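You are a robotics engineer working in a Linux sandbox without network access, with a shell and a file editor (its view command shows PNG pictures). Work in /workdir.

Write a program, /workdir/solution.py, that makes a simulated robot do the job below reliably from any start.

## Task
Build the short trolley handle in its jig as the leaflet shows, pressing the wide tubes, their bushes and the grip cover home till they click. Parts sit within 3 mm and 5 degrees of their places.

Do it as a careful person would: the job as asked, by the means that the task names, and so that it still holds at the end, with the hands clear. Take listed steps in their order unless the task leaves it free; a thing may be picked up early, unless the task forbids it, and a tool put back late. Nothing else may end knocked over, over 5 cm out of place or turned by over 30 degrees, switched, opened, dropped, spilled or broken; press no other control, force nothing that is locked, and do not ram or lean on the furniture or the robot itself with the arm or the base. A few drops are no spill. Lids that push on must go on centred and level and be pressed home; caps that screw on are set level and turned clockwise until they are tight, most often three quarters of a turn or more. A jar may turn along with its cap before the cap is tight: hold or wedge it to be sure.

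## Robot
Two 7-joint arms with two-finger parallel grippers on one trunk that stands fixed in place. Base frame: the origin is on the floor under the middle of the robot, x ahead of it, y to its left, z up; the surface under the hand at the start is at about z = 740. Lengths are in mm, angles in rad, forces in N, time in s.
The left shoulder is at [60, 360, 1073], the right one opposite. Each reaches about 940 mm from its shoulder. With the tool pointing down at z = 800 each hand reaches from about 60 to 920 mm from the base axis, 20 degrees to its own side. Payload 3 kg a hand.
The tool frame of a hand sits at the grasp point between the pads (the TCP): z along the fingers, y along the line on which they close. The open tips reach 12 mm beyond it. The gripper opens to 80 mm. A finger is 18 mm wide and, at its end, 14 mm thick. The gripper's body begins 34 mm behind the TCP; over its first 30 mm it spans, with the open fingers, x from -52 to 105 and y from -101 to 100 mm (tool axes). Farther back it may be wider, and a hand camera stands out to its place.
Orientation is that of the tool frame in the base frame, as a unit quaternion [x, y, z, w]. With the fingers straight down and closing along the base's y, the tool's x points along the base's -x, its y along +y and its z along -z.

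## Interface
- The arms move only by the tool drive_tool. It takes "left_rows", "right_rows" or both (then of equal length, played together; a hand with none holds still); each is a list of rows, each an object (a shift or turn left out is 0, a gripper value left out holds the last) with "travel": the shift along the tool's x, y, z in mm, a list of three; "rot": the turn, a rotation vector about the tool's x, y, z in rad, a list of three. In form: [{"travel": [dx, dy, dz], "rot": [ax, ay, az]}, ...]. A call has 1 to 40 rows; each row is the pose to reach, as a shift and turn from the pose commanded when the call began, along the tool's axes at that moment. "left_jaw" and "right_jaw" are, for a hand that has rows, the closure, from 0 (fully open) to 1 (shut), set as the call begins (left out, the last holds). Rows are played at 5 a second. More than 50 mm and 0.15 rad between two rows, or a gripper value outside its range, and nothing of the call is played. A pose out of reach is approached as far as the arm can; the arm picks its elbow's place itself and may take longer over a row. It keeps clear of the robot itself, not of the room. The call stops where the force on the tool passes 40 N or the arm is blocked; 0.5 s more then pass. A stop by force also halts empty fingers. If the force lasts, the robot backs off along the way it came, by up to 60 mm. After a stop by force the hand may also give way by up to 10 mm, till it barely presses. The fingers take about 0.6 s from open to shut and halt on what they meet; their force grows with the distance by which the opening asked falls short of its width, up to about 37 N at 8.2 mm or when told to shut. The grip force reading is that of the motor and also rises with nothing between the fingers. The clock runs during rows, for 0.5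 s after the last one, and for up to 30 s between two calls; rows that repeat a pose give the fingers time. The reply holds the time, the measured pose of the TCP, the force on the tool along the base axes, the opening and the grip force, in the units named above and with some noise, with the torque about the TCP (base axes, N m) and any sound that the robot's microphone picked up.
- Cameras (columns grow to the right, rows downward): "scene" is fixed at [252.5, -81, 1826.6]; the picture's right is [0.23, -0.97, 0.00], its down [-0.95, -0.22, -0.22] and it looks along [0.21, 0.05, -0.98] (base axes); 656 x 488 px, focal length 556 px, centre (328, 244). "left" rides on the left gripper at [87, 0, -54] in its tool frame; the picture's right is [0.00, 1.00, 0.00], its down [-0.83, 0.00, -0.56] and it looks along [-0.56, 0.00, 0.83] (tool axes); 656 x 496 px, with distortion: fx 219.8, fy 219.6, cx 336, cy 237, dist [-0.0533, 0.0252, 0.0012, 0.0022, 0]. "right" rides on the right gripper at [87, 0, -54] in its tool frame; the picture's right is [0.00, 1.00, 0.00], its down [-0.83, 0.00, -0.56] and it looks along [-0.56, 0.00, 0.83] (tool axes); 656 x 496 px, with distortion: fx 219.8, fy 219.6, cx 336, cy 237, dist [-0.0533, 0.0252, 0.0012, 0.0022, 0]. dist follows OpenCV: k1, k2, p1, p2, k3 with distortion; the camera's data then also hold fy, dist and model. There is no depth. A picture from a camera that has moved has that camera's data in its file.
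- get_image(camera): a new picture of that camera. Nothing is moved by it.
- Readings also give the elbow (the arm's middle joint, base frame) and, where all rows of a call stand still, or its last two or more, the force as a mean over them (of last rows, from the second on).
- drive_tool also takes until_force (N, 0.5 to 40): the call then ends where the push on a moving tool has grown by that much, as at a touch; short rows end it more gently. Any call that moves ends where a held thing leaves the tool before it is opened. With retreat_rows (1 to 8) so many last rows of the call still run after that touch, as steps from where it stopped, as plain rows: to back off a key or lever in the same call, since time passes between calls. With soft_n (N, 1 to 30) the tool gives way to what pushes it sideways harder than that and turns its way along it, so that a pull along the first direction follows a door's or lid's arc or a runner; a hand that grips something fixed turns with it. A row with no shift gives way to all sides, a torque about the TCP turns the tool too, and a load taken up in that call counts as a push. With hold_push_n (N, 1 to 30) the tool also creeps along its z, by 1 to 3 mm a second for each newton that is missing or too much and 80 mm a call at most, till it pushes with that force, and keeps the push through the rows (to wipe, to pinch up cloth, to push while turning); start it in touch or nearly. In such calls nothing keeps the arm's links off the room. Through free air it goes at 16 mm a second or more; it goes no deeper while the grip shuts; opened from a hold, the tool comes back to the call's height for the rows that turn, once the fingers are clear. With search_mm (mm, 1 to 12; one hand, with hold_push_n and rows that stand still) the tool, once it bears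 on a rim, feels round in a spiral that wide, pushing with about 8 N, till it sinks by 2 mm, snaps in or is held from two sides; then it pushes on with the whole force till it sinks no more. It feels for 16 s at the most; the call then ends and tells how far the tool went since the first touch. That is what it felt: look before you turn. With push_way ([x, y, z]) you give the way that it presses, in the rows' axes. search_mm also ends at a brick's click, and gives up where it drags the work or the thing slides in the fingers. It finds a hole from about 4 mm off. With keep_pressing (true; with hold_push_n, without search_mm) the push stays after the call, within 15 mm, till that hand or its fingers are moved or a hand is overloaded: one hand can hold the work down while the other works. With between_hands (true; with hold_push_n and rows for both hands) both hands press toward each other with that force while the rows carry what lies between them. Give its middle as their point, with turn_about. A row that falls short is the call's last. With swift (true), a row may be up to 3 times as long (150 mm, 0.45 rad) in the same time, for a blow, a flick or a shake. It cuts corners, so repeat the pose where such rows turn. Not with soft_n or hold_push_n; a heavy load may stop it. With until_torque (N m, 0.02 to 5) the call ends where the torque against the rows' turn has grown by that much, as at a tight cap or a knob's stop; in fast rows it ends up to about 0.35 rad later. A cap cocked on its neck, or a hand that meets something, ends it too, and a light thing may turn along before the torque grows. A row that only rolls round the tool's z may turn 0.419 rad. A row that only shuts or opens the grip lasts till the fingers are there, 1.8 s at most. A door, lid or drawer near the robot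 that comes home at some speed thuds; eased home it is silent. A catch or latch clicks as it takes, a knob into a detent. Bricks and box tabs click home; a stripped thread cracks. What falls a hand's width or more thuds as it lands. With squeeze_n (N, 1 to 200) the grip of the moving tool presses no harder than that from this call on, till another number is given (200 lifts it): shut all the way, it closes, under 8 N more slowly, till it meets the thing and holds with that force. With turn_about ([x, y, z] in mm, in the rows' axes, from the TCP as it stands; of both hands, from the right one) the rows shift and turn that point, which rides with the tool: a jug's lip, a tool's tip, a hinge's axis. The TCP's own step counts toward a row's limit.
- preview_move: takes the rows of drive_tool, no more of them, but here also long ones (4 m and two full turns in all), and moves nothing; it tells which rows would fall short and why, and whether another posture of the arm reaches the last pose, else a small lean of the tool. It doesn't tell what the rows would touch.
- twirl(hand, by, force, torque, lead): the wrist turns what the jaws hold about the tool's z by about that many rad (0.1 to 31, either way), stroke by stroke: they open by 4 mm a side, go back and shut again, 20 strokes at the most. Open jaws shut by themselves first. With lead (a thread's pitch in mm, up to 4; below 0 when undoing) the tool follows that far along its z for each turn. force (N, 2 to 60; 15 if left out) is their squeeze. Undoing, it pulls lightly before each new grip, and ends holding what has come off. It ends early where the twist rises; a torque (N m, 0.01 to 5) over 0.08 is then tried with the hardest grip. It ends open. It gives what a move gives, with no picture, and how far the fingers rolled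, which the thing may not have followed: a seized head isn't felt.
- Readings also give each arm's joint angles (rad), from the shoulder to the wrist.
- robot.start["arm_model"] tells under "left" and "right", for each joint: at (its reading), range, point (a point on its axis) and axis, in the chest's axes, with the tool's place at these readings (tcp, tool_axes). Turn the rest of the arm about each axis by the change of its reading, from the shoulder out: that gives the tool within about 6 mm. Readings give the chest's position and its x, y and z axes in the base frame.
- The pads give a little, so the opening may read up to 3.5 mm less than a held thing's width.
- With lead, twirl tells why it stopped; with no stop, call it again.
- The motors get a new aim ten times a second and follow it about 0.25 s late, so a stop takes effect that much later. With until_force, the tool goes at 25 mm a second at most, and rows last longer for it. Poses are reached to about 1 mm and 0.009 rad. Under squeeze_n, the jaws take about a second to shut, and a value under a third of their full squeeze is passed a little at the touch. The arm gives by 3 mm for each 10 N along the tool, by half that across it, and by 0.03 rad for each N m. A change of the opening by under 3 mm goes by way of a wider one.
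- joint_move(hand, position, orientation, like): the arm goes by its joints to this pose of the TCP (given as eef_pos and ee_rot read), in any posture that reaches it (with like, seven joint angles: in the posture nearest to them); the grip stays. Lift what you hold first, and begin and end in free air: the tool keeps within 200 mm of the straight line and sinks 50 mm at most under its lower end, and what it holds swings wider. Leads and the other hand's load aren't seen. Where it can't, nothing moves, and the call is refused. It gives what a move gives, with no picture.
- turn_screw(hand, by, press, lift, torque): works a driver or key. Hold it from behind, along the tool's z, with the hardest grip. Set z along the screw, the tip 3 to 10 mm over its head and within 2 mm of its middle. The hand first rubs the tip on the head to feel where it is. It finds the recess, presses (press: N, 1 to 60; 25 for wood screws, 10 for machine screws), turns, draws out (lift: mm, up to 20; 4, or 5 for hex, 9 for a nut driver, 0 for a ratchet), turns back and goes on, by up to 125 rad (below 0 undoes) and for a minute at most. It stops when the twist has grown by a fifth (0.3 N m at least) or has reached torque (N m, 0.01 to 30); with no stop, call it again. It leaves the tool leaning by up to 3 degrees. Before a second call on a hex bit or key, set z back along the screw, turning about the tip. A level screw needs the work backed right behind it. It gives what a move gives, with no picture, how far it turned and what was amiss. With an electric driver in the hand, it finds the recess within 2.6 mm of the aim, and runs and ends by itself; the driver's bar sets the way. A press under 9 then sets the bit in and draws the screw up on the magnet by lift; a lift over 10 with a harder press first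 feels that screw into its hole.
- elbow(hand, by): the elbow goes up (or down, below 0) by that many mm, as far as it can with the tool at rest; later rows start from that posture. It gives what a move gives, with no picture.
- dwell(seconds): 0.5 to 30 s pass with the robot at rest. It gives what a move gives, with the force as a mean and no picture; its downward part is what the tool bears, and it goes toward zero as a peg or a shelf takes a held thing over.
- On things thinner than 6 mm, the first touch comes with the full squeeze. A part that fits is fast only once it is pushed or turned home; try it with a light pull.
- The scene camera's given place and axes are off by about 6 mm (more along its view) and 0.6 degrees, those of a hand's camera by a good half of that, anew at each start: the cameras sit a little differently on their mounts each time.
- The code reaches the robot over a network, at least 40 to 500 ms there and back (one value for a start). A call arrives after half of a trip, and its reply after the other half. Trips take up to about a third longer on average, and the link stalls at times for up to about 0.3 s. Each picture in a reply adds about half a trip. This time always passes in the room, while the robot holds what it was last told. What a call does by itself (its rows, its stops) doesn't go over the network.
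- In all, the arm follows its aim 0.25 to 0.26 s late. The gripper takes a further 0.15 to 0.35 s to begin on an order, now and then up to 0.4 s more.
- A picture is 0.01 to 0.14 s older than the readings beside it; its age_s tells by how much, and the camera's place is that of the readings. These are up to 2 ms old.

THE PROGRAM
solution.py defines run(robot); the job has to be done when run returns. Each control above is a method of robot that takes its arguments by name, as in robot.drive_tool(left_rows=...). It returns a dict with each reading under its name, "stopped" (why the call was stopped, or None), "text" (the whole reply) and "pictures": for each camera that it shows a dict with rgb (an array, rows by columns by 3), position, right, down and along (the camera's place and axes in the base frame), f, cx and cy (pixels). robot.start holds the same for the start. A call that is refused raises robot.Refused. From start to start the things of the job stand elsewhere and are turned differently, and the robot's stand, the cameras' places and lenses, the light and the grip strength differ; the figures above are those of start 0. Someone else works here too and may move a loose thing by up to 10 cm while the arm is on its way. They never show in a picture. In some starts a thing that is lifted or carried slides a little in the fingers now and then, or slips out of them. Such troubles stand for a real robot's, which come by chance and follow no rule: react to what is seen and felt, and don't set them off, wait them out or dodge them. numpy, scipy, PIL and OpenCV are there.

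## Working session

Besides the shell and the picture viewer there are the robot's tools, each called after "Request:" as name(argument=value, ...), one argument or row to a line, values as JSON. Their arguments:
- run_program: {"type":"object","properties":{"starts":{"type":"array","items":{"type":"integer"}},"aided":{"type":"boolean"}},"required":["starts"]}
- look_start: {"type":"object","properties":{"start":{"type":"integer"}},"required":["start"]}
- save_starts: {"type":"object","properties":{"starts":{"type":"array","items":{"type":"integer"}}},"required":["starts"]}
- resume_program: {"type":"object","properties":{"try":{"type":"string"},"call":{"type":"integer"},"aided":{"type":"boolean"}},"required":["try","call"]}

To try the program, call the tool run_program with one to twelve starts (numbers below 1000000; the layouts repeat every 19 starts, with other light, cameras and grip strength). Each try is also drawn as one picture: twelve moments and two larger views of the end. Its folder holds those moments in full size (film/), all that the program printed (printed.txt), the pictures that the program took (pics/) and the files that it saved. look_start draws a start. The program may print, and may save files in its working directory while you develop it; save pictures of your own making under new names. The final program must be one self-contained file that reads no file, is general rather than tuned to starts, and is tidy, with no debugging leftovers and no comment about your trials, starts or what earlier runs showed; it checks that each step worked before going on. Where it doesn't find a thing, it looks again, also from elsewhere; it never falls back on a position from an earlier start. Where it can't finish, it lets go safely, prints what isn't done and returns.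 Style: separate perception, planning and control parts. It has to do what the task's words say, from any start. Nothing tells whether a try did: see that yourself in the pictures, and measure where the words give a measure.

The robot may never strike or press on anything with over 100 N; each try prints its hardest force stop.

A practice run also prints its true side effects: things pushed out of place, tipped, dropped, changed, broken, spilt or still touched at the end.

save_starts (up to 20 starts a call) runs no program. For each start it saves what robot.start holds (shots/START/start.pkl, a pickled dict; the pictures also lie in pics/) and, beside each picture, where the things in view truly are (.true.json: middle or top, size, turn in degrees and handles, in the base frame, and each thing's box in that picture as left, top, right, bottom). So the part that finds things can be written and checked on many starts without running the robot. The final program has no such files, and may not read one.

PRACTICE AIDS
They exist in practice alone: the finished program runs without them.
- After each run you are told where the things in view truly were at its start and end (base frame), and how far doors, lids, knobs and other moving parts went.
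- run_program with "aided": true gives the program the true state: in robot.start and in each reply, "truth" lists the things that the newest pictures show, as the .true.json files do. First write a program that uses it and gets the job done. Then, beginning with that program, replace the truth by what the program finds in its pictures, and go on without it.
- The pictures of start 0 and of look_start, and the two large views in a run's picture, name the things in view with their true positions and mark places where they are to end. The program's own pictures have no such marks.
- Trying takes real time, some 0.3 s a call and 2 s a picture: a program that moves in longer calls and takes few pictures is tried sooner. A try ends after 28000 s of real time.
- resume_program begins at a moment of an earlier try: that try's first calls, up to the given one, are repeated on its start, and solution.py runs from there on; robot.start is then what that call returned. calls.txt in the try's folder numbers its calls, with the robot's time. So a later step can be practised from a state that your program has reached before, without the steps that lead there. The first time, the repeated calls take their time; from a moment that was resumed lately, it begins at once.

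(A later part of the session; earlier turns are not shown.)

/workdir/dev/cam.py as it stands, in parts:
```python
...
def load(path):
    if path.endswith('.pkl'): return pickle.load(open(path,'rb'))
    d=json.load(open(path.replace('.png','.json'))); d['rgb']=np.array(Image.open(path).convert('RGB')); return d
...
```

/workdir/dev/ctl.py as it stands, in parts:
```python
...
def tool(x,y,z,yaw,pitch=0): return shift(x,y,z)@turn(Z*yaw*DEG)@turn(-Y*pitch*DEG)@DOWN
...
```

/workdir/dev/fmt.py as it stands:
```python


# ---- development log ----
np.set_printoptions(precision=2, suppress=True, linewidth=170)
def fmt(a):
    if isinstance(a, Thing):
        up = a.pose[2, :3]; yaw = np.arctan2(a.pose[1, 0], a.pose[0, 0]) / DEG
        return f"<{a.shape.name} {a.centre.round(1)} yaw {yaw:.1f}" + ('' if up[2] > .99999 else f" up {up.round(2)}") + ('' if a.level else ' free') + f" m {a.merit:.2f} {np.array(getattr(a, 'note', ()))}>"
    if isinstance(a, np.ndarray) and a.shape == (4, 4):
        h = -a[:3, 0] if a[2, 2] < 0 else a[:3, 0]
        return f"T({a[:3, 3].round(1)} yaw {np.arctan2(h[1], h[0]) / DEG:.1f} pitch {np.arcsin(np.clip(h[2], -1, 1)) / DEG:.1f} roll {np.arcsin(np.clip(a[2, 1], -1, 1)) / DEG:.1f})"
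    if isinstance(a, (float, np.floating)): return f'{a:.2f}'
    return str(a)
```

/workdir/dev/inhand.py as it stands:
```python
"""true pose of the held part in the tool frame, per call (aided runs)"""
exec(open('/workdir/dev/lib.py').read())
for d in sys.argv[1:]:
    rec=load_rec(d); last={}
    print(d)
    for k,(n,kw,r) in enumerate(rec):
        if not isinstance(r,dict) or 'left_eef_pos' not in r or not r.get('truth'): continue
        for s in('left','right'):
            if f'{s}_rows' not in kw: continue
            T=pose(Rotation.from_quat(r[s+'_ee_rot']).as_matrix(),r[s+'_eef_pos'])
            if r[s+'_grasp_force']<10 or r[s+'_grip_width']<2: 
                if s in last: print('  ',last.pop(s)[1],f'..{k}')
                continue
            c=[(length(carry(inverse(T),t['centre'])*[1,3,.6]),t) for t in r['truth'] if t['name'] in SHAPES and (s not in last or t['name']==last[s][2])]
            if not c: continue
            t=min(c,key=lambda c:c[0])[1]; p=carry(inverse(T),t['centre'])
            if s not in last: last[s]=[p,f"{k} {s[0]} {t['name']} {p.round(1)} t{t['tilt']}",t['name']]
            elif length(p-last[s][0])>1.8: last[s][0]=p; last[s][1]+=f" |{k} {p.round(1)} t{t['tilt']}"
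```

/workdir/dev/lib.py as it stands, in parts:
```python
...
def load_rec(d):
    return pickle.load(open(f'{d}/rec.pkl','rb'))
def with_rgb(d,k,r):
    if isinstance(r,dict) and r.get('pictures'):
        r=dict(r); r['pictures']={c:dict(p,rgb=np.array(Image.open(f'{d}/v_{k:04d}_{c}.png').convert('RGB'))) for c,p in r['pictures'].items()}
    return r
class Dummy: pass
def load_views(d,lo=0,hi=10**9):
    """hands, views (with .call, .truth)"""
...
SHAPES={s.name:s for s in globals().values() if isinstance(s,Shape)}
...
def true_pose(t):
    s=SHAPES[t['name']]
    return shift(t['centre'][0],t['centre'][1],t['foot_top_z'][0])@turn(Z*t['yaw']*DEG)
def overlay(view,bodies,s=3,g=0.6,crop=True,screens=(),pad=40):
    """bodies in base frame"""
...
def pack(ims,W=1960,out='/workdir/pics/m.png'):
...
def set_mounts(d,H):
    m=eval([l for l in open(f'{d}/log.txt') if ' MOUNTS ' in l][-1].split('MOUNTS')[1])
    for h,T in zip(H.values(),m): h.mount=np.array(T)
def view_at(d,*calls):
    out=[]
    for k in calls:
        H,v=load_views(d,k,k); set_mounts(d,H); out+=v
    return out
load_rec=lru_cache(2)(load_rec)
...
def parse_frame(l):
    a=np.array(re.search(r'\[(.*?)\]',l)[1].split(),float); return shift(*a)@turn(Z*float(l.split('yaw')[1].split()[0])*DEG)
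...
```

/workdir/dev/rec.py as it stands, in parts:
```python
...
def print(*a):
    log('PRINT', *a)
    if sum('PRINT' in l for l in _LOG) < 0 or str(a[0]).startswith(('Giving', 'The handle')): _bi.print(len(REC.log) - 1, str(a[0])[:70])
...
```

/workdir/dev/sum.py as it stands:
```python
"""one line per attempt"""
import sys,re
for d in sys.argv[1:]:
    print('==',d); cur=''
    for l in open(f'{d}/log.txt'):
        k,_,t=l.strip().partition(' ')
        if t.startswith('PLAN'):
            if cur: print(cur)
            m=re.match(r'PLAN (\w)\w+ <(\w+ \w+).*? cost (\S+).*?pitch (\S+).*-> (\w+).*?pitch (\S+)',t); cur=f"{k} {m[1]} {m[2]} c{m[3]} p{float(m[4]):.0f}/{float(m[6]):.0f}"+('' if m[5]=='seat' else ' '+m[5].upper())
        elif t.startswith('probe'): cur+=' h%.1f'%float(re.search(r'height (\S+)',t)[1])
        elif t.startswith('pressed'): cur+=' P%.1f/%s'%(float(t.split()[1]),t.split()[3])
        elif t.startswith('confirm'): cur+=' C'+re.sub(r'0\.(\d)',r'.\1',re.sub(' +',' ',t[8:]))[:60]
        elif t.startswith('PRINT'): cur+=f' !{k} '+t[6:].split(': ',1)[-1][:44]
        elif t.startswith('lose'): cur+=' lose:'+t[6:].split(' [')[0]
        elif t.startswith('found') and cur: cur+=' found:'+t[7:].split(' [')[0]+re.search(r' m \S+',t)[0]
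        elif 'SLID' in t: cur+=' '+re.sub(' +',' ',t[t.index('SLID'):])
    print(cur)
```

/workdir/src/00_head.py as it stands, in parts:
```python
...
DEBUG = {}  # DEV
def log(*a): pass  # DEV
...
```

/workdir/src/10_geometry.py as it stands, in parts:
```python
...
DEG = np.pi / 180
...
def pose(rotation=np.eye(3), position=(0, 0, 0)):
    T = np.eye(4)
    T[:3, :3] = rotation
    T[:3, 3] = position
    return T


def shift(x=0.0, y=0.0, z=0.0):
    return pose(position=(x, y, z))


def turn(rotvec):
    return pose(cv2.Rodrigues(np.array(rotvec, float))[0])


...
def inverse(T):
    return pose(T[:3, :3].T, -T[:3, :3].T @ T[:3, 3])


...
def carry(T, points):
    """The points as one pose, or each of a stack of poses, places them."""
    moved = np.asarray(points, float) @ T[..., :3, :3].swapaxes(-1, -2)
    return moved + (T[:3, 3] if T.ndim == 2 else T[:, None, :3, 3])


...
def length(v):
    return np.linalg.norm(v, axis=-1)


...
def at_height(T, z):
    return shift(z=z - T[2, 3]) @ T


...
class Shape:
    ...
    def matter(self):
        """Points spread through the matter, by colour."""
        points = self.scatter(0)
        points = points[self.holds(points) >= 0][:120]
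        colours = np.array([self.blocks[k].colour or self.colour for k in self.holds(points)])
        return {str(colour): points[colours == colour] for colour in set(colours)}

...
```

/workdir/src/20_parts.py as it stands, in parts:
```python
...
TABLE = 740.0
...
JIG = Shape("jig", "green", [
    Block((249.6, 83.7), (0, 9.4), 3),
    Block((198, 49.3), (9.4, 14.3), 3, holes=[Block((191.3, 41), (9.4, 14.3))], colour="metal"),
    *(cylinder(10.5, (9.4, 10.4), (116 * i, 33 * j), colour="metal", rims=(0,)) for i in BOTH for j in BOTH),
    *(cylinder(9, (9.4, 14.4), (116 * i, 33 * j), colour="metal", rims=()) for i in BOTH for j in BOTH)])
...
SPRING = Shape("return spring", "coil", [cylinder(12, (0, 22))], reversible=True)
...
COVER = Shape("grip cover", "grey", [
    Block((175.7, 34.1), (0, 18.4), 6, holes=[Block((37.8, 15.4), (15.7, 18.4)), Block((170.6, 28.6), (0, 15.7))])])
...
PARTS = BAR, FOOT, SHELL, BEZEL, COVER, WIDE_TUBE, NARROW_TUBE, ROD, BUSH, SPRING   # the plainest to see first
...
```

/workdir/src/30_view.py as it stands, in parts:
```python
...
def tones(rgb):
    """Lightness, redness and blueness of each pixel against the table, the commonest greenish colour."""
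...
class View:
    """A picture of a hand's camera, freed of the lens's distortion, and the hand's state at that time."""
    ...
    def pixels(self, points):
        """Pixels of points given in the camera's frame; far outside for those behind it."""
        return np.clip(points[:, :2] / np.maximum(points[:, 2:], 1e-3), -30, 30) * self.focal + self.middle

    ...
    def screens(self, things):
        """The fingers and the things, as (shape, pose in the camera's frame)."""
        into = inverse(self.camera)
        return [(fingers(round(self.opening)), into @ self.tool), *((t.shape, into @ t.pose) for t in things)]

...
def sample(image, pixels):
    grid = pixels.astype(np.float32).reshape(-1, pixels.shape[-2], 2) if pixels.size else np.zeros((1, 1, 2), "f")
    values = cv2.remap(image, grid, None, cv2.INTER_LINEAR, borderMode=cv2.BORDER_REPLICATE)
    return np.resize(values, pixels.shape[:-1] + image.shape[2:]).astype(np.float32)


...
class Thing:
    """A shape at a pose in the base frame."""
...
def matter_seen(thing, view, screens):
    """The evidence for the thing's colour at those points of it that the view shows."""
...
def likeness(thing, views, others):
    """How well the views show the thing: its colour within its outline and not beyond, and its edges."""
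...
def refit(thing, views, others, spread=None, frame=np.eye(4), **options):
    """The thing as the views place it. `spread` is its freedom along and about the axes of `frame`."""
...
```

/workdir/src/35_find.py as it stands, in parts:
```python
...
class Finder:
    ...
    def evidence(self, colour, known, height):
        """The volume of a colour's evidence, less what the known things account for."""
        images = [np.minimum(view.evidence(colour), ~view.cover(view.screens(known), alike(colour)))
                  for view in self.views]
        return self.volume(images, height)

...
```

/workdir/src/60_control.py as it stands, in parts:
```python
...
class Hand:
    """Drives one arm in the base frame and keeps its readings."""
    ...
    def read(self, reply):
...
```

Request:
run_program(
  starts=[36,42,44,30,24],
  aided=true,
)

```text
start 36: the program ran to its end; ended at 1165 s after 634 calls; force stops 0; side effects: none; picture: runs/023_start36/film.png
truly, at the start (base frame, mm): foot bracket middle [466.0, 335.0, 757.0], turned -79.0 degrees; top bezel middle [542.0, 325.0, 746.0], turned -92.0 degrees; grip shell middle [622.0, 364.0, 762.0], turned -85.0 degrees; button bar middle [508.0, -175.0, 750.0], turned -48.0 degrees; narrow tube middle [639.0, -228.0, 808.0], turned -90.0 degrees; push rod middle [638.0, -288.0, 800.0], turned -90.0 degrees; return spring middle [584.0, -283.0, 751.0], turned -55.0 degrees; narrow tube middle [699.0, -228.0, 808.0], turned -90.0 degrees; push rod middle [698.0, -288.0, 800.0], turned -90.0 degrees; return spring middle [445.0, -349.0, 751.0], turned -120.0 degrees; grip cover middle [702.0, 211.0, 749.0], turned 90.0 degrees; wide tube middle [771.0, 94.0, 780.0], turned -81.0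 degrees; guide bush middle [684.0, 49.0, 751.0], turned -175.0 degrees; wide tube middle [482.0, 179.0, 780.0], turned 60.0 degrees; guide bush middle [717.0, -23.0, 751.0], turned -58.0 degrees; spring stand middle [545.0, -302.0, 748.0], turned -90.0 degrees
truly, at the end (base frame, mm): foot bracket middle [585.0, 50.0, 767.0], turned -90.0 degrees; top bezel middle [585.0, 49.0, 854.0], turned -90.0 degrees; grip shell middle [586.0, 49.0, 896.0], turned -90.0 degrees; button bar middle [586.0, 49.0, 922.0], turned -90.0 degrees; narrow tube middle [585.0, -21.0, 826.0], turned -90.0 degrees; narrow tube middle [586.0, 119.0, 826.0], turned -90.0 degrees; grip cover middle [586.0, 49.0, 914.0], turned 90.0 degrees; wide tube middle [585.0, -20.0, 806.0], turned -90.0 degrees; guide bush middle [585.0, 120.0, 849.0], turned -90.0 degrees; wide tube middle [585.0, 120.0, 806.0], turned -90.0 degrees; guide bush middle [585.0, -20.0, 849.0], turned -90.0 degrees
634 The handle is built.
635 calls, real 919 s, robot 776 s, cpu 107 s, 507 MB

start 42: the program ran to its end; ended at 1076 s after 554 calls; force stops 0; side effects: none; picture: runs/023_start42/film.png
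truly, at the start (base frame, mm): foot bracket middle [461.0, 416.0, 757.0], turned -97.0 degrees; top bezel middle [543.0, 446.0, 746.0], turned -97.0 degrees; grip shell middle [621.0, 451.0, 762.0], turned -85.0 degrees; button bar middle [476.0, 129.0, 750.0], turned -80.0 degrees; narrow tube middle [640.0, -87.0, 808.0], turned -99.0 degrees; push rod middle [630.0, -146.0, 800.0], turned -99.0 degrees; return spring middle [855.0, -74.0, 751.0], turned 35.0 degrees; narrow tube middle [699.0, -96.0, 808.0], turned -99.0 degrees; push rod middle [689.0, -156.0, 800.0], turned -99.0 degrees; return spring middle [412.0, 230.0, 751.0], turned 169.0 degrees; grip cover middle [722.0, 440.0, 749.0], turned -107.0 degrees; wide tube middle [697.0, -254.0, 750.0], turned 19.0 degrees; guide bush middle [748.0, 90.0, 751.0], turned 97.0 degrees; wide tube middle [744.0, 306.0, 780.0], turned 133.0 degrees; guide bush middle [515.0, -260.0, 751.0], turned -95.0 degrees; spring stand middle [545.0, -152.0, 748.0], turned -90.0 degrees
truly, at the end (base frame, mm): foot bracket middle [585.0, 200.0, 767.0], turned -90.0 degrees; top bezel middle [585.0, 200.0, 854.0], turned -90.0 degrees; grip shell middle [586.0, 200.0, 896.0], turned -90.0 degrees; button bar middle [586.0, 200.0, 922.0], turned -90.0 degrees; narrow tube middle [585.0, 130.0, 826.0], turned -90.0 degrees; narrow tube middle [586.0, 270.0, 826.0], turned -90.0 degrees; grip cover middle [586.0, 200.0, 914.0], turned -91.0 degrees; wide tube middle [585.0, 270.0, 806.0], turned 91.0 degrees; guide bush middle [585.0, 130.0, 849.0], turned 90.0 degrees; wide tube middle [585.0, 130.0, 806.0], turned 90.0 degrees; guide bush middle [585.0, 270.0, 849.0], turned -90.0 degrees
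554 The handle is built.
555 calls, real 797 s, robot 664 s, cpu 90 s, 512 MB

start 44: the program ran to its end; ended at 1982 s after 900 calls; force stops 0; side effects: none; picture: runs/023_start44/film.png
truly, at the start (base frame, mm): foot bracket middle [514.0, 313.0, 757.0], turned 100.0 degrees; top bezel middle [619.0, 428.0, 746.0], turned -92.0 degrees; grip shell middle [781.0, 242.0, 762.0], turned 89.0 degrees; button bar middle [517.0, -177.0, 750.0], turned -72.0 degrees; narrow tube middle [679.0, -111.0, 808.0], turned -96.0 degrees; push rod middle [673.0, -171.0, 800.0], turned -96.0 degrees; return spring middle [497.0, 97.0, 751.0], turned -175.0 degrees; narrow tube middle [739.0, -118.0, 808.0], turned -96.0 degrees; push rod middle [733.0, -177.0, 800.0], turned -96.0 degrees; return spring middle [846.0, 5.0, 751.0], turned 19.0 degrees; grip cover middle [709.0, 335.0, 749.0], turned 100.0 degrees; wide tube middle [822.0, -65.0, 780.0], turned -14.0 degrees; guide bush middle [609.0, -292.0, 751.0], turned 126.0 degrees; wide tube middle [833.0, 165.0, 780.0], turned 176.0 degrees; guide bush middle [749.0, 82.0, 751.0], turned -49.0 degrees; spring stand middle [595.0, -202.0, 748.0], turned -90.0 degrees
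truly, at the end (base frame, mm): foot bracket middle [635.0, 150.0, 767.0], turned 90.0 degrees; top bezel middle [636.0, 149.0, 854.0], turned -90.0 degrees; grip shell middle [636.0, 149.0, 896.0], turned 90.0 degrees; button bar middle [517.0, -177.0, 750.0], turned -72.0 degrees; push rod middle [673.0, -171.0, 800.0], turned -96.0 degrees; return spring middle [497.0, 97.0, 751.0], turned -175.0 degrees; push rod middle [733.0, -177.0, 800.0], turned -96.0 degrees; return spring middle [636.0, 119.0, 901.0], turned -87.0 degrees; grip cover middle [709.0, 335.0, 749.0], turned 100.0 degrees; guide bush middle [635.0, 80.0, 849.0], turned 90.0 degrees; wide tube middle [635.0, 80.0, 806.0], turned 90.0 degrees
solution.py", line 2314, in call
    if len(s.log) > CALL_LIMIT: raise RuntimeError('too many calls')
                                ^^^^^^^^^^^^^^^^^^^^^^^^^^^^^^^^^^^^
RuntimeError: too many calls

901 calls, real 1677 s, robot 1316 s, cpu 324 s, 624 MB

start 30: the program ran to its end; ended at 1150 s after 544 calls; force stops 0; side effects: none; picture: runs/023_start30/film.png
truly, at the start (base frame, mm): foot bracket middle [495.0, 427.0, 757.0], turned -91.0 degrees; top bezel middle [580.0, 436.0, 746.0], turned -83.0 degrees; grip shell middle [692.0, 502.0, 762.0], turned -77.0 degrees; button bar middle [517.0, 112.0, 750.0], turned 71.0 degrees; narrow tube middle [705.0, -84.0, 808.0], turned -97.0 degrees; push rod middle [698.0, -144.0, 800.0], turned -97.0 degrees; return spring middle [604.0, -232.0, 751.0], turned -43.0 degrees; narrow tube middle [765.0, -92.0, 808.0], turned -97.0 degrees; push rod middle [757.0, -151.0, 800.0], turned -97.0 degrees; return spring middle [704.0, 116.0, 751.0], turned 24.0 degrees; grip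 cover middle [760.0, 295.0, 749.0], turned -126.0 degrees; wide tube middle [838.0, -107.0, 780.0], turned -177.0 degrees; guide bush middle [726.0, -277.0, 751.0], turned 57.0 degrees; wide tube middle [885.0, -40.0, 780.0], turned -164.0 degrees; guide bush middle [754.0, 157.0, 751.0], turned 126.0 degrees; spring stand middle [595.0, -152.0, 748.0], turned -90.0 degrees
truly, at the end (base frame, mm): foot bracket middle [635.0, 200.0, 767.0], turned -90.0 degrees; top bezel middle [635.0, 200.0, 854.0], turned -90.0 degrees; grip shell middle [635.0, 200.0, 896.0], turned -90.0 degrees; button bar middle [635.0, 199.0, 922.0], turned 90.0 degrees; narrow tube middle [634.0, 270.0, 826.0], turned -90.0 degrees; narrow tube middle [635.0, 130.0, 826.0], turned -90.0 degrees; grip cover middle [635.0, 200.0, 914.0], turned -90.0 degrees; wide tube middle [635.0, 270.0, 806.0], turned -90.0 degrees; guide bush middle [635.0, 270.0, 849.0], turned -90.0 degrees; wide tube middle [635.0, 130.0, 806.0], turned -90.0 degrees; guide bush middle [635.0, 130.0, 849.0], turned 90.0 degrees
544 The handle is built.
545 calls, real 865 s, robot 712 s, cpu 110 s, 516 MB

start 24: the program ran to its end; ended at 1621 s after 789 calls; force stops 0; side effects: none; picture: runs/023_start24/film.png
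truly, at the start (base frame, mm): foot bracket middle [466.0, 191.0, 757.0], turned -99.0 degrees; top bezel middle [558.0, 299.0, 746.0], turned -89.0 degrees; grip shell middle [619.0, 244.0, 762.0], turned -94.0 degrees; button bar middle [564.0, -135.0, 750.0], turned 173.0 degrees; narrow tube middle [647.0, -273.0, 808.0], turned -92.0 degrees; push rod middle [645.0, -332.0, 800.0], turned -92.0 degrees; return spring middle [790.0, -262.0, 751.0], turned 150.0 degrees; narrow tube middle [707.0, -275.0, 808.0], turned -92.0 degrees; push rod middle [705.0, -335.0, 800.0], turned -92.0 degrees; return spring middle [529.0, -263.0, 751.0], turned -56.0 degrees; grip cover middle [804.0, 302.0, 749.0], turned 29.0 degrees; wide tube middle [441.0, -292.0, 780.0], turned 39.0 degrees; guide bush middle [463.0, -217.0, 751.0], turned -109.0 degrees; wide tube middle [786.0, -356.0, 780.0], turned -6.0 degrees; guide bush middle [611.0, -420.0, 751.0], turned -54.0 degrees; spring stand middle [545.0, -352.0, 748.0], turned -90.0 degrees
truly, at the end (base frame, mm): foot bracket middle [585.0, 0.0, 767.0], turned -90.0 degrees; top bezel middle [585.0, 0.0, 854.0], turned -90.0 degrees; grip shell middle [585.0, 0.0, 896.0], turned -90.0 degrees; button bar middle [585.0, 0.0, 922.0], turned 90.0 degrees; grip cover middle [585.0, 0.0, 914.0], turned 90.0 degrees; wide tube middle [585.0, -70.0, 806.0], turned 90.0 degrees; guide bush middle [585.0, -70.0, 849.0], turned -90.0 degrees
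789 The handle is built.
790 calls, real 1454 s, robot 1166 s, cpu 250 s, 622 MB
```

```bash
cd /workdir; cat > dev/s.sh <<'E'
#!/bin/bash
cd /workdir; python dev/sum.py "$@" | grep -E '==|!|RELAY|ASIDE|ROUGH|SHOVE|lose|h[0-9.]+ h[0-9.]+ h|\] C' | sed -E 's/C\[ ?([-.0-9]+) [^]]*\]/C\1/g; s/the part //g; s/runs\///' | cut -c1-${W:-260}
E
chmod +x dev/s.sh; dev/s.sh runs/023_start*
```

```text
== 023_start24
61 l button bar c2.85 p-0/-0 ASIDE found:button bar m 0.73
95 l foot bracket c2.28 p-6/-6 lose:foot bracket !101 is not where it was found:foot bracket m 0.63
370 r return spring c2.30 p-0/-0 h-1.0 P-1.0/0 C.19 C.29
424 r push rod c2.16 p-24/-24 SLID [-3.9 9.9 -0. ] !440 has slid in the fingers
475 l grip cover c0.33 p-0/-0 !488 slipped out of the fingers found:grip cover m 0.73
505 l grip cover c0.31 p-0/-0 !517 slipped out of the fingers found:grip cover m 0.44
598 l grip cover c5.66 p6/-63 RELAY !610 slipped out of the fingers found:grip cover m 0.46
696 l grip cover c5.66 p6/-63 RELAY !708 slipped out of the fingers found:grip cover m 0.54
724 l grip cover c6.45 p0/86 RELAY
749 r grip cover c0.52 p0/-6 !750 slipped out of the fingers found:grip cover m 0.77
766 r grip cover c3.27 p-0/-0 h0.9 P-0.1/1 C.78 !789 The handle is built.
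== 023_start30
58 l return spring c0.39 p-0/-0 ASIDE found:return spring m 0.62
144 r wide tube c5.97 p-6/86 RELAY SLID [ 1.8 0.2 -1.7]
177 l wide tube c0.02 p-0/0 h17.8 h17.7 h17.7 h16.7 h17.6 h17.7 h0.3 P0.2/1 C.69
238 r guide bush c4.46 p-24/-24 lose:guide bush !245 is not where it was found:guide bush m 0.71
520 l grip cover c0.38 p6/6 h-0.0 P-0.3/1 C.79 !544 The handle is built.
== 023_start36
120 l wide tube c0.57 p-6/-6 SLID [-2.3 23.8 -0. ] !137 has slid in the fingers
137 l wide tube c0.09 p-6/-6 h15.6 h15.1 h14.6 h14.2 h14.7 h13.4 h13.6 h13.9 h13.2 h13.9 h13.3 h13.2 h13.8 h13.1 h-0.6 P-23.9/0 !224 no click was heard
224 l wide tube c0.33 p-0/-0 !232 lies otherwise than it seemed
232 l wide tube c0.68 p0/4 !244 the fingers did not get found:wide tube m 0.75
314 l guide bush c0.40 p-0/-0 h6.7 h6.6 h6.6 h0.7 P0.3/1 C.73
578 l grip cover c0.29 p6/6 !594 slipped out of the fingers found:grip cover m 0.76
610 l grip cover c0.28 p6/6 h1.2 P0.1/1 C.64 !634 The handle is built.
== 023_start42
70 l button bar c0.72 p-0/-0 ASIDE found:button bar m 0.75
161 r wide tube c5.11 p-45/45 h17.6 h17.6 h-0.1 P-0.1/1 C.76
343 l grip shell c0.37 p-0/-0 SLID [ 0. 4.4 -0. ] !358 has slid in the fingers
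393 r return spring c5.19 p-24/-24 ASIDE found:return spring m 0.58
528 l grip cover c0.60 p-0/-0 h0.6 P-0.4/1 C.86 !554 The handle is built.
== 023_start44
155 l guide bush c0.34 p-0/-0 lose:guide bush !162 is not where it was found:guide bush m 0.65
178 r guide bush c0.43 p-0/-0 h6.8 h6.7 h6.5 h7.3 h0.3 P0.2/1 C.68
342 r return spring c5.24 p-24/-24 ASIDE found:return spring m 0.59
477 l return spring c2.20 p-0/-0 lose:return spring !479 is not where it was found:return spring m 0.39
562 l return spring c2.20 p-0/-0 lose:return spring !566 is not where it was found:return spring m 0.51
652 l return spring c2.28 p-6/-0 lose:return spring !656 is not where it was found:return spring m 0.41
743 l return spring c2.35 p-6/-6 lose:return spring !745 is not where it was found:return spring m 0.43
821 l return spring c2.19 p-0/-0 lose:return spring !824 is not where it was
```

```bash
cd /workdir; python dev/inhand.py runs/023_start36 | grep -i wide | cut -c1-400;  python dev/inhand.py runs/023_start24 | grep -i cover | cut -c1-300; awk '$1>=477 && $1<=570' runs/023_start44/log.txt | grep -E 'update|review|found|lose' | cut -c1-220; grep 'found <return' runs/023_start44/log.txt | head -3; cat > /tmp/l.py <<'E'
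exec(open('/workdir/dev/lib.py').read())
d='runs/023_start44'
H,views=load_views(d,478,487); set_mounts(d,H)
p=Thing(SPRING,shift(497.3,97.3,740)); ims=[]
for v in views:
    print(v.call,likeness(p,[v],[]),DEBUG['like'])
    ims.append(overlay(v,[(p.shape,p.pose)],s=1,g=1,crop=False)[::2,::2]); ims.append(overlay(v,[(p.shape,p.pose)],s=4,g=1)); ims.append((127*(1+v.evidence('coil')))[::2,::2])
pack(ims,W=1700)
E
python /tmp/l.py
```

```text
   106 l wide tube [ 1.5 -0.4 11.1] t0 ..116
   133 l wide tube [-2.1 -0.3 14.3] t0 |135 [-1.1  0.1 36.8] t2 |144 [ 0.7  0.2 37.3] t5 |156 [ 1.8  0.3 35.8] t8 |162 [ 3.6  0.  36.2] t10 |179 [ 5.5  0.  34.8] t14 |200 [ 7.3  0.5 34.2] t16 |223 [12.9 -0.  32.5] t29 ..224
   274 l wide tube [ 4.2 -0.1 18.1] t50 ..284
   486 l grip cover [ 0.2 -0.4  5.7] t0 ..488
   514 l grip cover [ 0.4 -0.3  3.8] t0 ..517
   607 l grip cover [-44.1   0.2   9. ] t180 ..610
   705 l grip cover [-42.8   0.2   8.5] t180 ..708
   733 l grip cover [-1.3  0.5  4.2] t180 ..746
   745 r grip cover [-61.5   0.   -3. ] t93 ..750
   775 r grip cover [-27.    0.1  12.3] t0 ..784
 477 review <return spring [450.1 717.  751. ] yaw 54.5 m 0.23 [0.59 0.28 0.14]> -> <return spring [447.4 719.7 751. ] yaw 54.5 m -0.10 [-0.24  0.01  0.05]>
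 477 found <return spring [495.7  97.3 751. ] yaw -120.6 m 0.36 [0.59 0.18 0.3 ]>
 479 update <return spring [497.6  95.9 751. ] yaw -120.6 m 0.17 [0.6  0.48 0.22]> moved [ 1.93 -1.37  0.  ] last 0.17 [0.6  0.48 0.22]
 479 lose <return spring [497.6  95.9 751. ] yaw -120.6 m 0.17 [0.59 0.18 0.3 ]> [497.61  95.93 751.  ]
 495 review <return spring [495.8  96.5 751. ] yaw -120.6 m 0.41 [0.67 0.14 0.29]> -> <return spring [495.7  97.1 751. ] yaw -120.6 m 0.39 [0.61 0.1  0.28]>
 546 review <return spring [456.3 784.3 746. ] yaw -18.7 up [ 0. -1.  0.] m 0.44 [0.8  0.23 0.3 ]> -> <return spring [449.6 784.8 746. ] yaw -1.1 up [ 0. -1.  0.] m -0.05 [-0.22  0.    0.12]>
 554 review <return spring [453.5 765.8 746. ] yaw -26.6 up [ 0. -1.  0.] m 0.37 [0.76 0.27 0.25]> -> <return spring [452.8 767.6 751. ] yaw 63.4 m -0.28 [-0.58  0.    0.02]>
 562 review <return spring [450.  742.7 751. ] yaw -17.7 m 0.31 [0.82 0.37 0.18]> -> <return spring [447.7 742.9 746. ] yaw -2.5 up [ 0. -1.  0.] m -0.02 [-0.15  0.    0.1 ]>
 562 found <return spring [495.7  97.1 751. ] yaw -120.6 m 0.39 [0.61 0.1  0.28]>
 566 update <return spring [497.2  95.2 751. ] yaw -120.6 m 0.20 [0.67 0.48 0.2 ]> moved [ 1.5  -1.88  0.  ] last 0.20 [0.67 0.48 0.2 ]
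 566 lose <return spring [497.2  95.2 751. ] yaw -120.6 m 0.20 [0.61 0.1  0.28]> [497.16  95.18 751.  ]
  67 found <return spring [844.7   4.4 751. ] yaw -174.6 m 0.53 [0.72 0.03 0.36]>
 376 found <return spring [565.4 -80.  751. ] yaw 50.1 m 0.59 [0.92 0.08 0.33]>
 477 found <return spring [495.7  97.3 751. ] yaw -120.6 m 0.36 [0.59 0.18 0.3 ]>
479 0.10052630224140438 [0.57 0.44 0.07]
481 0.15859799585309164 [0.21 0.   0.11]
483 0.1483026183752725 [0.67 0.39 0.01]
485 0.5952324361417498 [0.87 0.   0.32]
487 0.46485717652436287 [0.73 0.   0.2 ]
```

View /workdir/pics/m.png

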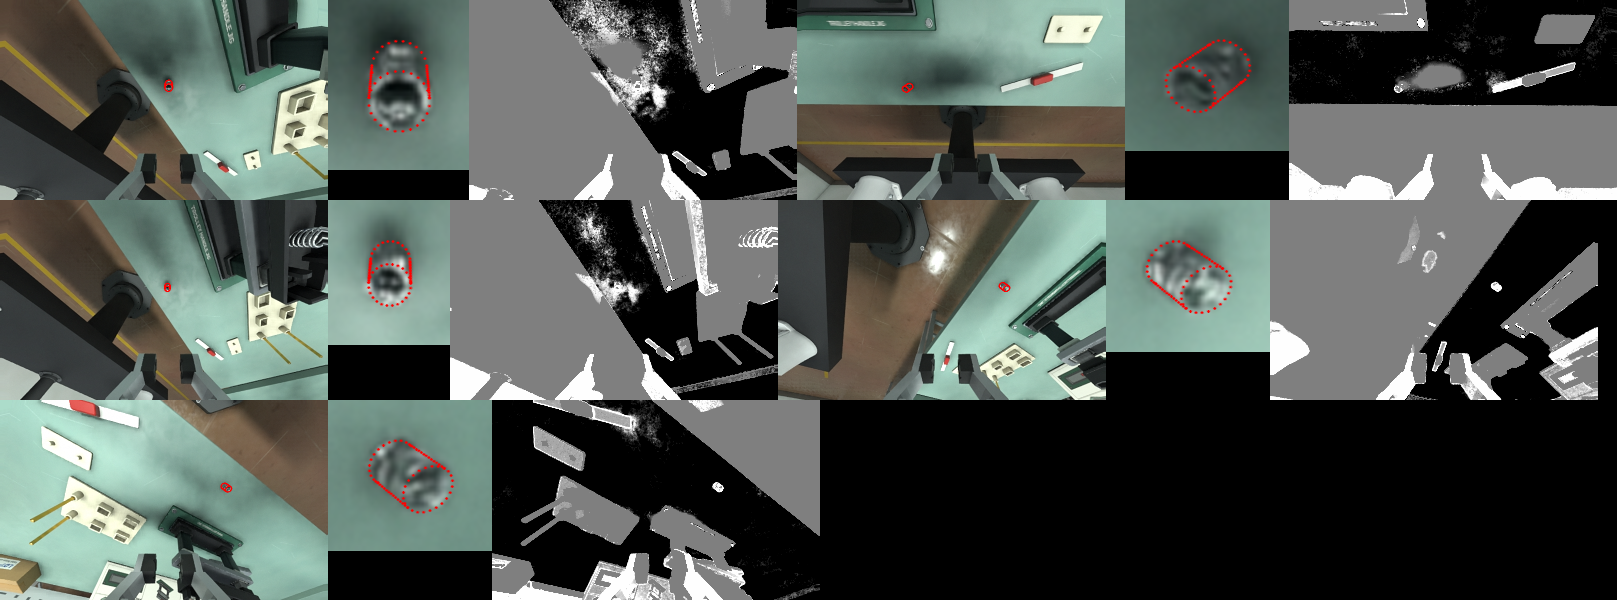

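```bash
cd /workdir; cat > dev/drops.py <<'E'
import sys,re,pickle
for d in sys.argv[1:]:
    L=open(d+'/log.txt').read().split('\n'); rec=None; n=0
    for i,l in enumerate(L):
        if ' GRIP ' in l: g=l.split(); n+=1
        if 'slipped out' in l or 'PRINT' in l and 'left the' in l:
            rec=rec or pickle.load(open(d+'/rec.pkl','rb')); k=int(l.split()[0]); k0=int(g[0])-1; s=g[4]
            R=[r for _,_,r in rec[k0:k+1] if isinstance(r,dict) and 'clock' in r and s+'_grip_width' in r]
            print(d[5:],f'#{n}',k,*g[2:5],'t %.1f'%(R[-1]['clock']-R[0]['clock']),'w',[r[s+'_grip_width'] for r in R][-4:],'F',R[0][s+'_grasp_force'],'z',round(R[-1][s+'_eef_pos'][2]))
E
python dev/drops.py runs/019_start* runs/020_start{1,3,8,10,12} runs/02[123]_start*
```

```text
019_start11 #1 100 foot bracket left t 2.4 w [39.6, 0.3] F 37.3 z 783
019_start16 #10 299 return spring right t 4.9 w [12.4, 12.4, 0.0] F 34.4 z 998
019_start16 #16 470 grip cover left t 7.1 w [33.3, 33.3, 0.0] F 34.6 z 1005
019_start4 #7 268 guide bush left t 6.4 w [20.9, 20.9, 0.0] F 35.0 z 939
019_start4 #8 299 guide bush right t 6.7 w [35.4, 35.6, 0.0] F 34.6 z 1040
019_start7 #1 95 foot bracket left t 6.4 w [39.4, 39.4, 0.1] F 35.8 z 885
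020_start3 #11 321 return spring left t 4.3 w [12.1, 12.1, 0.0] F 29.3 z 988
020_start3 #12 354 return spring left t 4.5 w [11.7, 11.7, 0.0] F 29.1 z 987
021_start11 #8 299 narrow tube left t 7.0 w [13.4, 13.4, 0.0] F 36.9 z 1027
021_start15 #8 239 top bezel left t 4.1 w [39.9, 39.9, 0.1] F 20.7 z 938
021_start17 #7 229 narrow tube right t 2.8 w [13.6, 0.0] F 31.6 z 883
022_start23 #2 176 foot bracket left t 7.6 w [39.6, 39.6, 0.1] F 27.0 z 895
022_start25 #8 296 top bezel left t 2.1 w [39.5, 0.0] F 31.7 z 778
022_start25 #14 499 return spring right t 33.0 w [21.6, 21.6, 21.6, 21.6] F 31.9 z 1130
022_start4 #5 211 guide bush left t 5.0 w [29.2, 29.2, 0.2] F 35.1 z 928
022_start4 #11 396 grip shell left t 4.2 w [33.7, 33.7, 0.1] F 35.3 z 948
022_start4 #18 599 button bar left t 4.8 w [13.3, 13.3, 0.1] F 35.0 z 989
023_start24 #16 488 grip cover left t 2.3 w [33.2, 0.2] F 21.6 z 780
023_start24 #17 517 grip cover left t 4.7 w [33.7, 33.7, 0.0] F 21.3 z 972
023_start24 #18 610 grip cover left t 4.5 w [33.6, 33.6, 0.0] F 21.2 z 908
023_start24 #19 708 grip cover left t 6.3 w [33.9, 33.9, 0.0] F 21.0 z 1040
023_start24 #20 750 grip cover left t 43.0 w [42.6, 42.6, 42.6, 42.6] F 21.0 z 1130
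023_start36 #16 594 grip cover left t 4.2 w [33.5, 33.5, 0.0] F 30.8 z 952
```

```bash
cd /workdir; awk '$1>=744 && $1<=750' runs/023_start24/log.txt | cut -c1-200; awk '$1>=495 && $1<=501' runs/022_start25/log.txt | cut -c1-200;  awk '$1>=517 && $1<=724' runs/023_start24/log.txt | grep -E 'review|found|update' | cut -c1-240
```

```text
 744    . 1531s r 13 T([ 528.1   -3.8 1108.5] yaw 138.3 pitch 85.8 roll -3.1) e [-0.3  0.6 -0. ] F [-0.2  0.3 -0.1] w 49.80 {'until_force': 4}  
 745    . 1533s r 1 T([ 528.4   -4.  1108.5] yaw 138.3 pitch 85.8 roll -3.1) e [ 0.1  0.1 -0. ] F [ 0.2 -0.   0.1] w 33.70 {'right_jaw': 1.0}  
 746    . 1534s l 1 T([ 525.2    0.4 1168.7] yaw -134.9 pitch 85.8 roll 3.0) e [ 0.2  0.1 -0.1] F [-0.2 -0.2 -0.1] w 42.60 {'left_jaw': 0.46}  
 747    . 1538s l 13 T([ 524.1  109.9 1175.3] yaw -134.9 pitch 85.8 roll 3.0) e [-0.7 -0.3  1. ] F [ 0.  -0.3 -0.4] w 42.60   
 748    . 1541s l 1 T([ 680.   600.  1129.6] yaw -0.2 pitch -0.1 roll -0.2) e [ 0.   0.  -0.4] F [-0.3  0.7  0.9] w 42.60 {'swing': 1}  
 749    . 1545s r 1 T([ 679.9 -600.  1130.1] yaw 0.0 pitch 0.2 roll -0.1) e [-0.1  0.   0.1] F [-0.5  0.  -0.6] w 33.70 {'swing': 1}  
 749 options 0.50
 749 PLAN right <grip cover [ 741.  -600.  1134.2] yaw 0.0 up [ 0.11 -0.    0.99] free m 0.00 []> cost 0.52 w 33.70 49.70 T([ 679.9 -600.  1130.1] yaw 0.0 pitch 0.2 roll -0.1) -> seat T([584.2 -61.2 9
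 750    . 1549s r 20 T([ 620.2 -269.7 1052.1] yaw 54.8 pitch -3.2 roll -2.0) e [  36.  -208.5   51.2] F [-0.2  1.6 -0.4] w 0.00  stopped in row 13 (right hand): the held thing left the tool; the comm 
 750 PRINT grip cover: the part slipped out of the fingers
 495    . 1076s l 1 T([ 672.7   20.4 1176.7] yaw -22.9 pitch 8.2 roll -50.5) e [0.2 1.2 1.3] F [0.4 1.5 2.1] w 11.70 {'left_jaw': 1.0}  
 496    . 1078s r 1 T([ 664.9    0.5 1170.3] yaw 77.2 pitch 50.7 roll -8.3) e [-0.4  0.1  0.2] F [-0.1 -0.8 -0.9] w 21.60 {'right_jaw': 0.73}  
 497    . 1081s r 13 T([ 622.3  -75.4 1237.3] yaw 77.3 pitch 50.6 roll -8.2) e [-0.  -0.4 -0.4] F [-0.8 -0.2 -0.2] w 21.60   
 498    . 1084s r 1 T([ 679.4 -601.  1129.3] yaw -0.1 pitch -0.0 roll 0.2) e [-0.6 -1.  -0.7] F [-0.1  0.3  0.5] w 21.60 {'swing': 1}  
 499    . 1086s l 1 T([ 680.   600.6 1129.9] yaw 0.1 pitch 0.3 roll -0.3) e [ 0.   0.6 -0.1] F [0.3 0.1 0.4] w 0.10 {'swing': 1} stopped (left hand): the held thing left the tool; the commanded pose  
 499 PRINT return spring: stopped (left hand): the held thing left the tool; the commanded pose is now the measured one
 500    . 1089s l 10 T([790.3 550.7 918.9] yaw 60.0 pitch -0.1 roll 0.1) e [ 0.2 -2.3 -1. ] F [ 0.7  0.6 -0.3] w 0.10   
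 501    . look left
 533 review <grip cover [835.  228.  749.2] yaw 25.4 up [-0.  0. -1.] m 0.49 [0.4  0.01 0.68]> -> <grip cover [835.3 228.3 749.2] yaw 25.6 up [-0.  0. -1.] m 0.44 [0.33 0.   0.66]>
 541 review <grip cover [818.9 220.3 749.2] yaw -154.6 up [-0.  0. -1.] m 0.31 [0.29 0.1  0.53]> -> <grip cover [821.6 221.9 749.2] yaw -154.5 up [-0.  0. -1.] m 0.29 [0.25 0.06 0.49]>
 549 review <grip cover [808.6 223.7 757. ] yaw -154.3 up [ 0. -1.  0.] m 0.27 [0.25 0.05 0.34]> -> <grip cover [811.7 224.4 757. ] yaw -154.8 up [ 0. -1.  0.] m 0.25 [0.25 0.1  0.34]>
 598 review <grip cover [851.4 235.9 749.2] yaw 25.5 up [-0.  0. -1.] m 0.34 [0.42 0.15 0.5 ]> -> <grip cover [852.9 236.5 749.2] yaw 25.6 up [-0.  0. -1.] m 0.29 [0.31 0.12 0.49]>
 598 found <grip cover [835.3 228.3 749.2] yaw 25.6 up [-0.  0. -1.] m 0.44 [0.33 0.   0.66]>
 600 update <grip cover [835.5 228.2 749.2] yaw 25.6 up [-0.  0. -1.] m 0.32 [0.04 0.   0.6 ]> moved [ 0.3  -0.05  0.  ] last 0.32 [0.04 0.   0.6 ]
 604 update <grip cover [835.4 228.2 749.2] yaw 25.6 up [-0.  0. -1.] m 0.41 [0.23 0.   0.58]> moved [-0.1  -0.04  0.  ] last 0.48 [0.41 0.   0.56]
 626 review <grip cover [834.1 227.1 749.2] yaw 25.5 up [-0.  0. -1.] m 0.57 [0.55 0.   0.7 ]> -> <grip cover [833.6 227.5 749.2] yaw 25.6 up [-0.  0. -1.] m 0.46 [0.38 0.   0.64]>
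 634 review <grip cover [849.6 234.5 749.2] yaw 25.5 up [-0.  0. -1.] m 0.34 [0.4  0.13 0.53]> -> <grip cover [846.9 233.4 749.2] yaw 25.6 up [-0.  0. -1.] m 0.42 [0.58 0.15 0.54]>
 642 review <grip cover [814.3 217.6 749.2] yaw -154.4 up [-0.  0. -1.] m 0.28 [0.34 0.17 0.5 ]> -> <grip cover [816.3 219.2 749.2] yaw -154.4 up [-0.  0. -1.] m 0.29 [0.3  0.09 0.49]>
 688 review <grip cover [862.1 240.6 749.2] yaw 25.6 up [-0.  0. -1.] m 0.25 [0.37 0.22 0.46]> -> <grip cover [859.  239.5 749.2] yaw 25.6 up [-0.  0. -1.] m 0.24 [0.28 0.21 0.5 ]>
 696 review <grip cover [801.9 216.4 757. ] yaw -154.1 up [ 0. -1.  0.] m 0.20 [0.32 0.18 0.26]> -> <grip cover [806.4 214.3 749.2] yaw -154.6 m 0.12 [0.13 0.13 0.36]>
 696 found <grip cover [833.6 227.5 749.2] yaw 25.6 up [-0.  0. -1.] m 0.46 [0.38 0.   0.64]>
 698 update <grip cover [834.2 227.6 749.2] yaw 25.5 up [-0.  0. -1.] m 0.34 [0.05 0.   0.62]> moved [0.64 0.13 0.  ] last 0.34 [0.05 0.   0.62]
 702 update <grip cover [834.3 227.7 749.2] yaw 25.5 up [-0.  0. -1.] m 0.40 [0.21 0.   0.59]> moved [0.04 0.09 0.  ] last 0.46 [0.37 0.   0.56]
 724 review <grip cover [801.1 372.9 749.2] yaw -40.7 up [-0.  0. -1.] m 0.57 [0.53 0.   0.6 ]> -> <grip cover [801.2 372.7 749.2] yaw -40.7 up [-0.  0. -1.] m 0.54 [0.45 0.   0.63]>
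 724 found <grip cover [801.2 372.7 749.2] yaw -40.7 up [-0.  0. -1.] m 0.54 [0.45 0.   0.63]>
```

```bash
cd /workdir; cat > /tmp/l.py <<'E'
exec(open('/workdir/dev/lib.py').read())
d='runs/023_start24'
views=view_at(d,600,604)
p=Thing(COVER,shift(835.4,228.2,758.4)@turn(Z*25.6*DEG)@turn(X*np.pi)); ims=[]
for v in views:
    print(v.call,likeness(p,[v],[]),DEBUG['like'])
    px=v.pixels(carry(inverse(v.camera)@p.pose,COVER.matter['grey'])); print(np.quantile(sample(tones(v.rgb),px),(.1,.5,.9),0).T)
    ims.append(v.rgb); ims.append((127*(1+v.evidence('grey'))))
pack(ims,W=1400)
E
python /tmp/l.py
```

```text
600 0.3221641514641483 [0.04 0.   0.6 ]
[[-1.6  -1.17 -0.85]
 [ 0.06  0.11  0.14]
 [ 0.05  0.07  0.08]]
604 0.4775046874191827 [0.4  0.   0.55]
[[-1.12 -0.8  -0.53]
 [ 0.12  0.16  0.18]
 [ 0.07  0.09  0.1 ]]
```

View /workdir/pics/m.png

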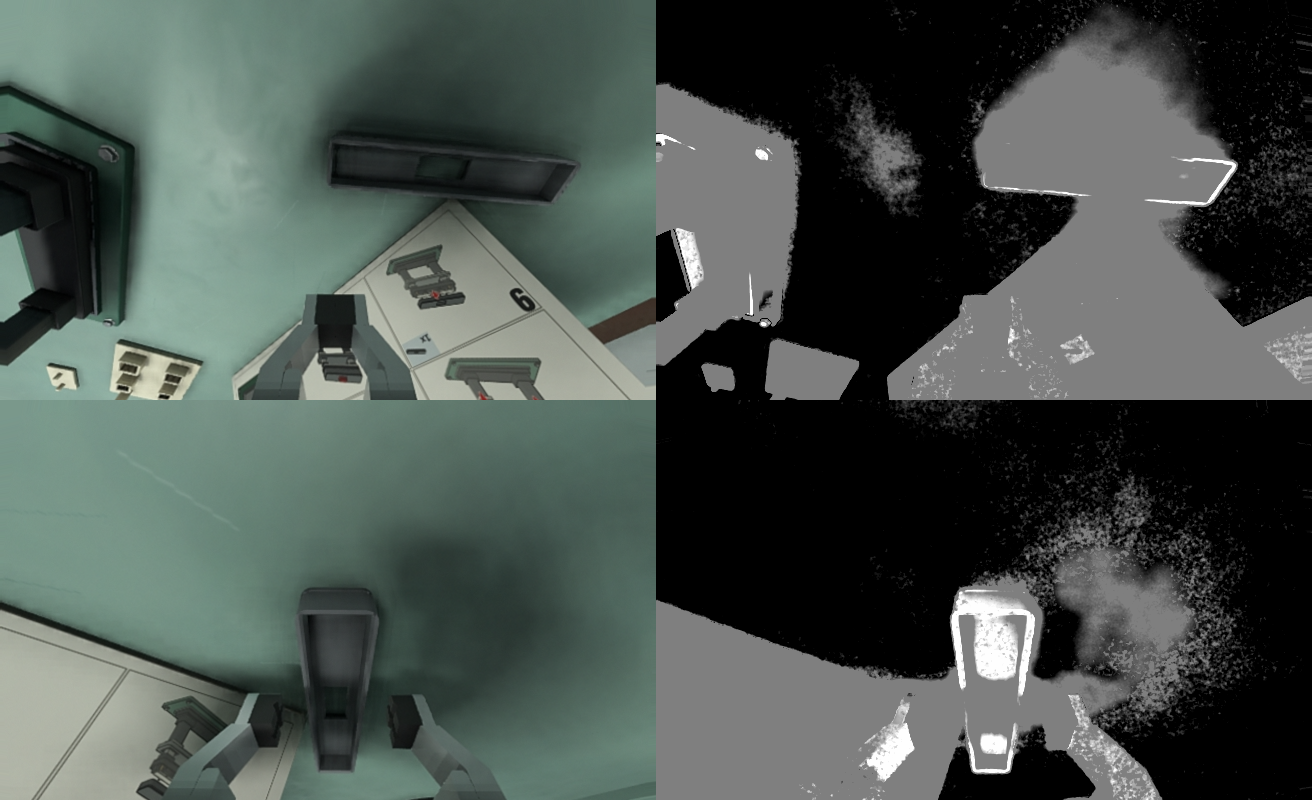

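```bash
cd /workdir; cat > dev/t18.py <<'E'
"""single-view likeness of loose parts at their true places; usage: t18.py out part(0/1) [patch.py]"""
exec(open('/workdir/dev/lib.py').read())
cv2.setNumThreads(1)
for f in sys.argv[3:]: exec(open(f).read())
R=[]
for d in [d for d in sorted(glob.glob('runs/019*')+glob.glob('runs/02[0-3]*')) if os.path.exists(d+'/rec.pkl')][int(sys.argv[2])::2]:
    rec=load_rec(d); rb=Dummy(); rb.start=rec[0][2]; H={s:Hand(rb,s) for s in('left','right')}; set_mounts(d,H)
    jig=Thing(JIG,at_height(parse_frame([l for l in open(d+'/log.txt') if ' cal <' in l][-1]),TABLE))
    for k in [k for k,c in enumerate(rec) if c[0]=='get_image'][:130:3]:
        n,kw,r=rec[k]; h=H[kw['camera']]
        for q in rec[max(k-3,0):k+1]:
            if isinstance(q[2],dict) and 'left_eef_pos' in q[2]: h.read(q[2])
        tt=[t for t in r.get('truth') or [] if t['name'] in SHAPES and t['tilt']==0 and t['name']!='leaflet']
        things=[Thing(SHAPES[t['name']],true_pose(t)) for t in tt]; eye=(h.tool@h.mount)[:3,3]
        some=[t for t in things if t.shape in PARTS and t.pose[2,3]<749 and length(t.centre-eye)<(380 if t.shape is SPRING else 280)]
        if not some: continue
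        v=View(with_rgb(d,k,r)['pictures'][kw['camera']],h)
        for t in some:
            o=[x for x in things if x is not t]+[jig]
            if len(matter_seen(t,v,v.screens(o)))>90:
                f=refit(t,[v],o,[2,2,0,0,0,.05],reaches=(5,2.5,1.5)); R.append((d,k,t.shape.name,f.merit,*DEBUG['like'],length(f.centre-t.centre),length(t.centre-eye)))
pickle.dump(R,open(sys.argv[1]+sys.argv[2],'wb'))
E
cat > dev/t18.sh <<'E'
cd /workdir; o=/tmp/t18_$1; shift; python dev/t18.py $o 0 $@ & python dev/t18.py $o 1 $@; wait
python - <<P
import pickle,numpy as np
np.set_printoptions(precision=2,suppress=True,linewidth=200)
R=sum((pickle.load(open('$o'+k,'rb')) for k in '01'),[])
for n in sorted({r[2] for r in R}):
    A=np.array([r[3:] for r in R if r[2]==n]); print(f'{n:14}',len(A),'merit',np.quantile(A[:,0],(.01,.03,.1,.5)),'col',np.quantile(A[:,1],(.02,.1,.5)),'spill',np.quantile(A[:,2],(.98,.9)),'err',np.quantile(A[:,4],(.5,.9,.98)))
P
E
time bash dev/t18.sh base
```

```text
button bar     131 merit [0.61 0.65 0.67 0.75] col [0.58 0.65 0.75] spill [0.09 0.02] err [0.49 0.92 1.22]
foot bracket   45 merit [0.46 0.56 0.66 0.81] col [0.62 0.85 0.95] spill [0.31 0.18] err [0.53 0.79 1.04]
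grip cover     64 merit [0.61 0.65 0.68 0.76] col [0.65 0.72 0.84] spill [0.07 0.02] err [0.51 1.   1.23]
grip shell     59 merit [0.39 0.49 0.57 0.68] col [0.92 0.93 0.95] spill [0.49 0.43] err [0.44 0.81 0.98]
guide bush     283 merit [0.53 0.6  0.66 0.76] col [0.5  0.67 0.87] spill [0.08 0.04] err [0.49 0.97 1.36]
narrow tube    192 merit [0.37 0.41 0.49 0.64] col [0.26 0.41 0.7 ] spill [0.65 0.36] err [0.48 1.11 1.88]
push rod       245 merit [0.63 0.69 0.72 0.82] col [0.69 0.73 0.91] spill [0.02 0.  ] err [0.71 1.29 1.72]
return spring  555 merit [0.27 0.39 0.48 0.63] col [0.53 0.72 0.91] spill [0.22 0.1 ] err [0.77 1.33 1.68]
top bezel      72 merit [0.54 0.57 0.66 0.75] col [0.51 0.74 0.88] spill [0.05 0.01] err [0.55 0.96 1.45]
wide tube      165 merit [0.47 0.54 0.56 0.75] col [0.5  0.66 0.9 ] spill [0.43 0.2 ] err [0.51 0.99 1.93]
real	0m40.113s
user	1m10.680s
sys	0m5.625s
```

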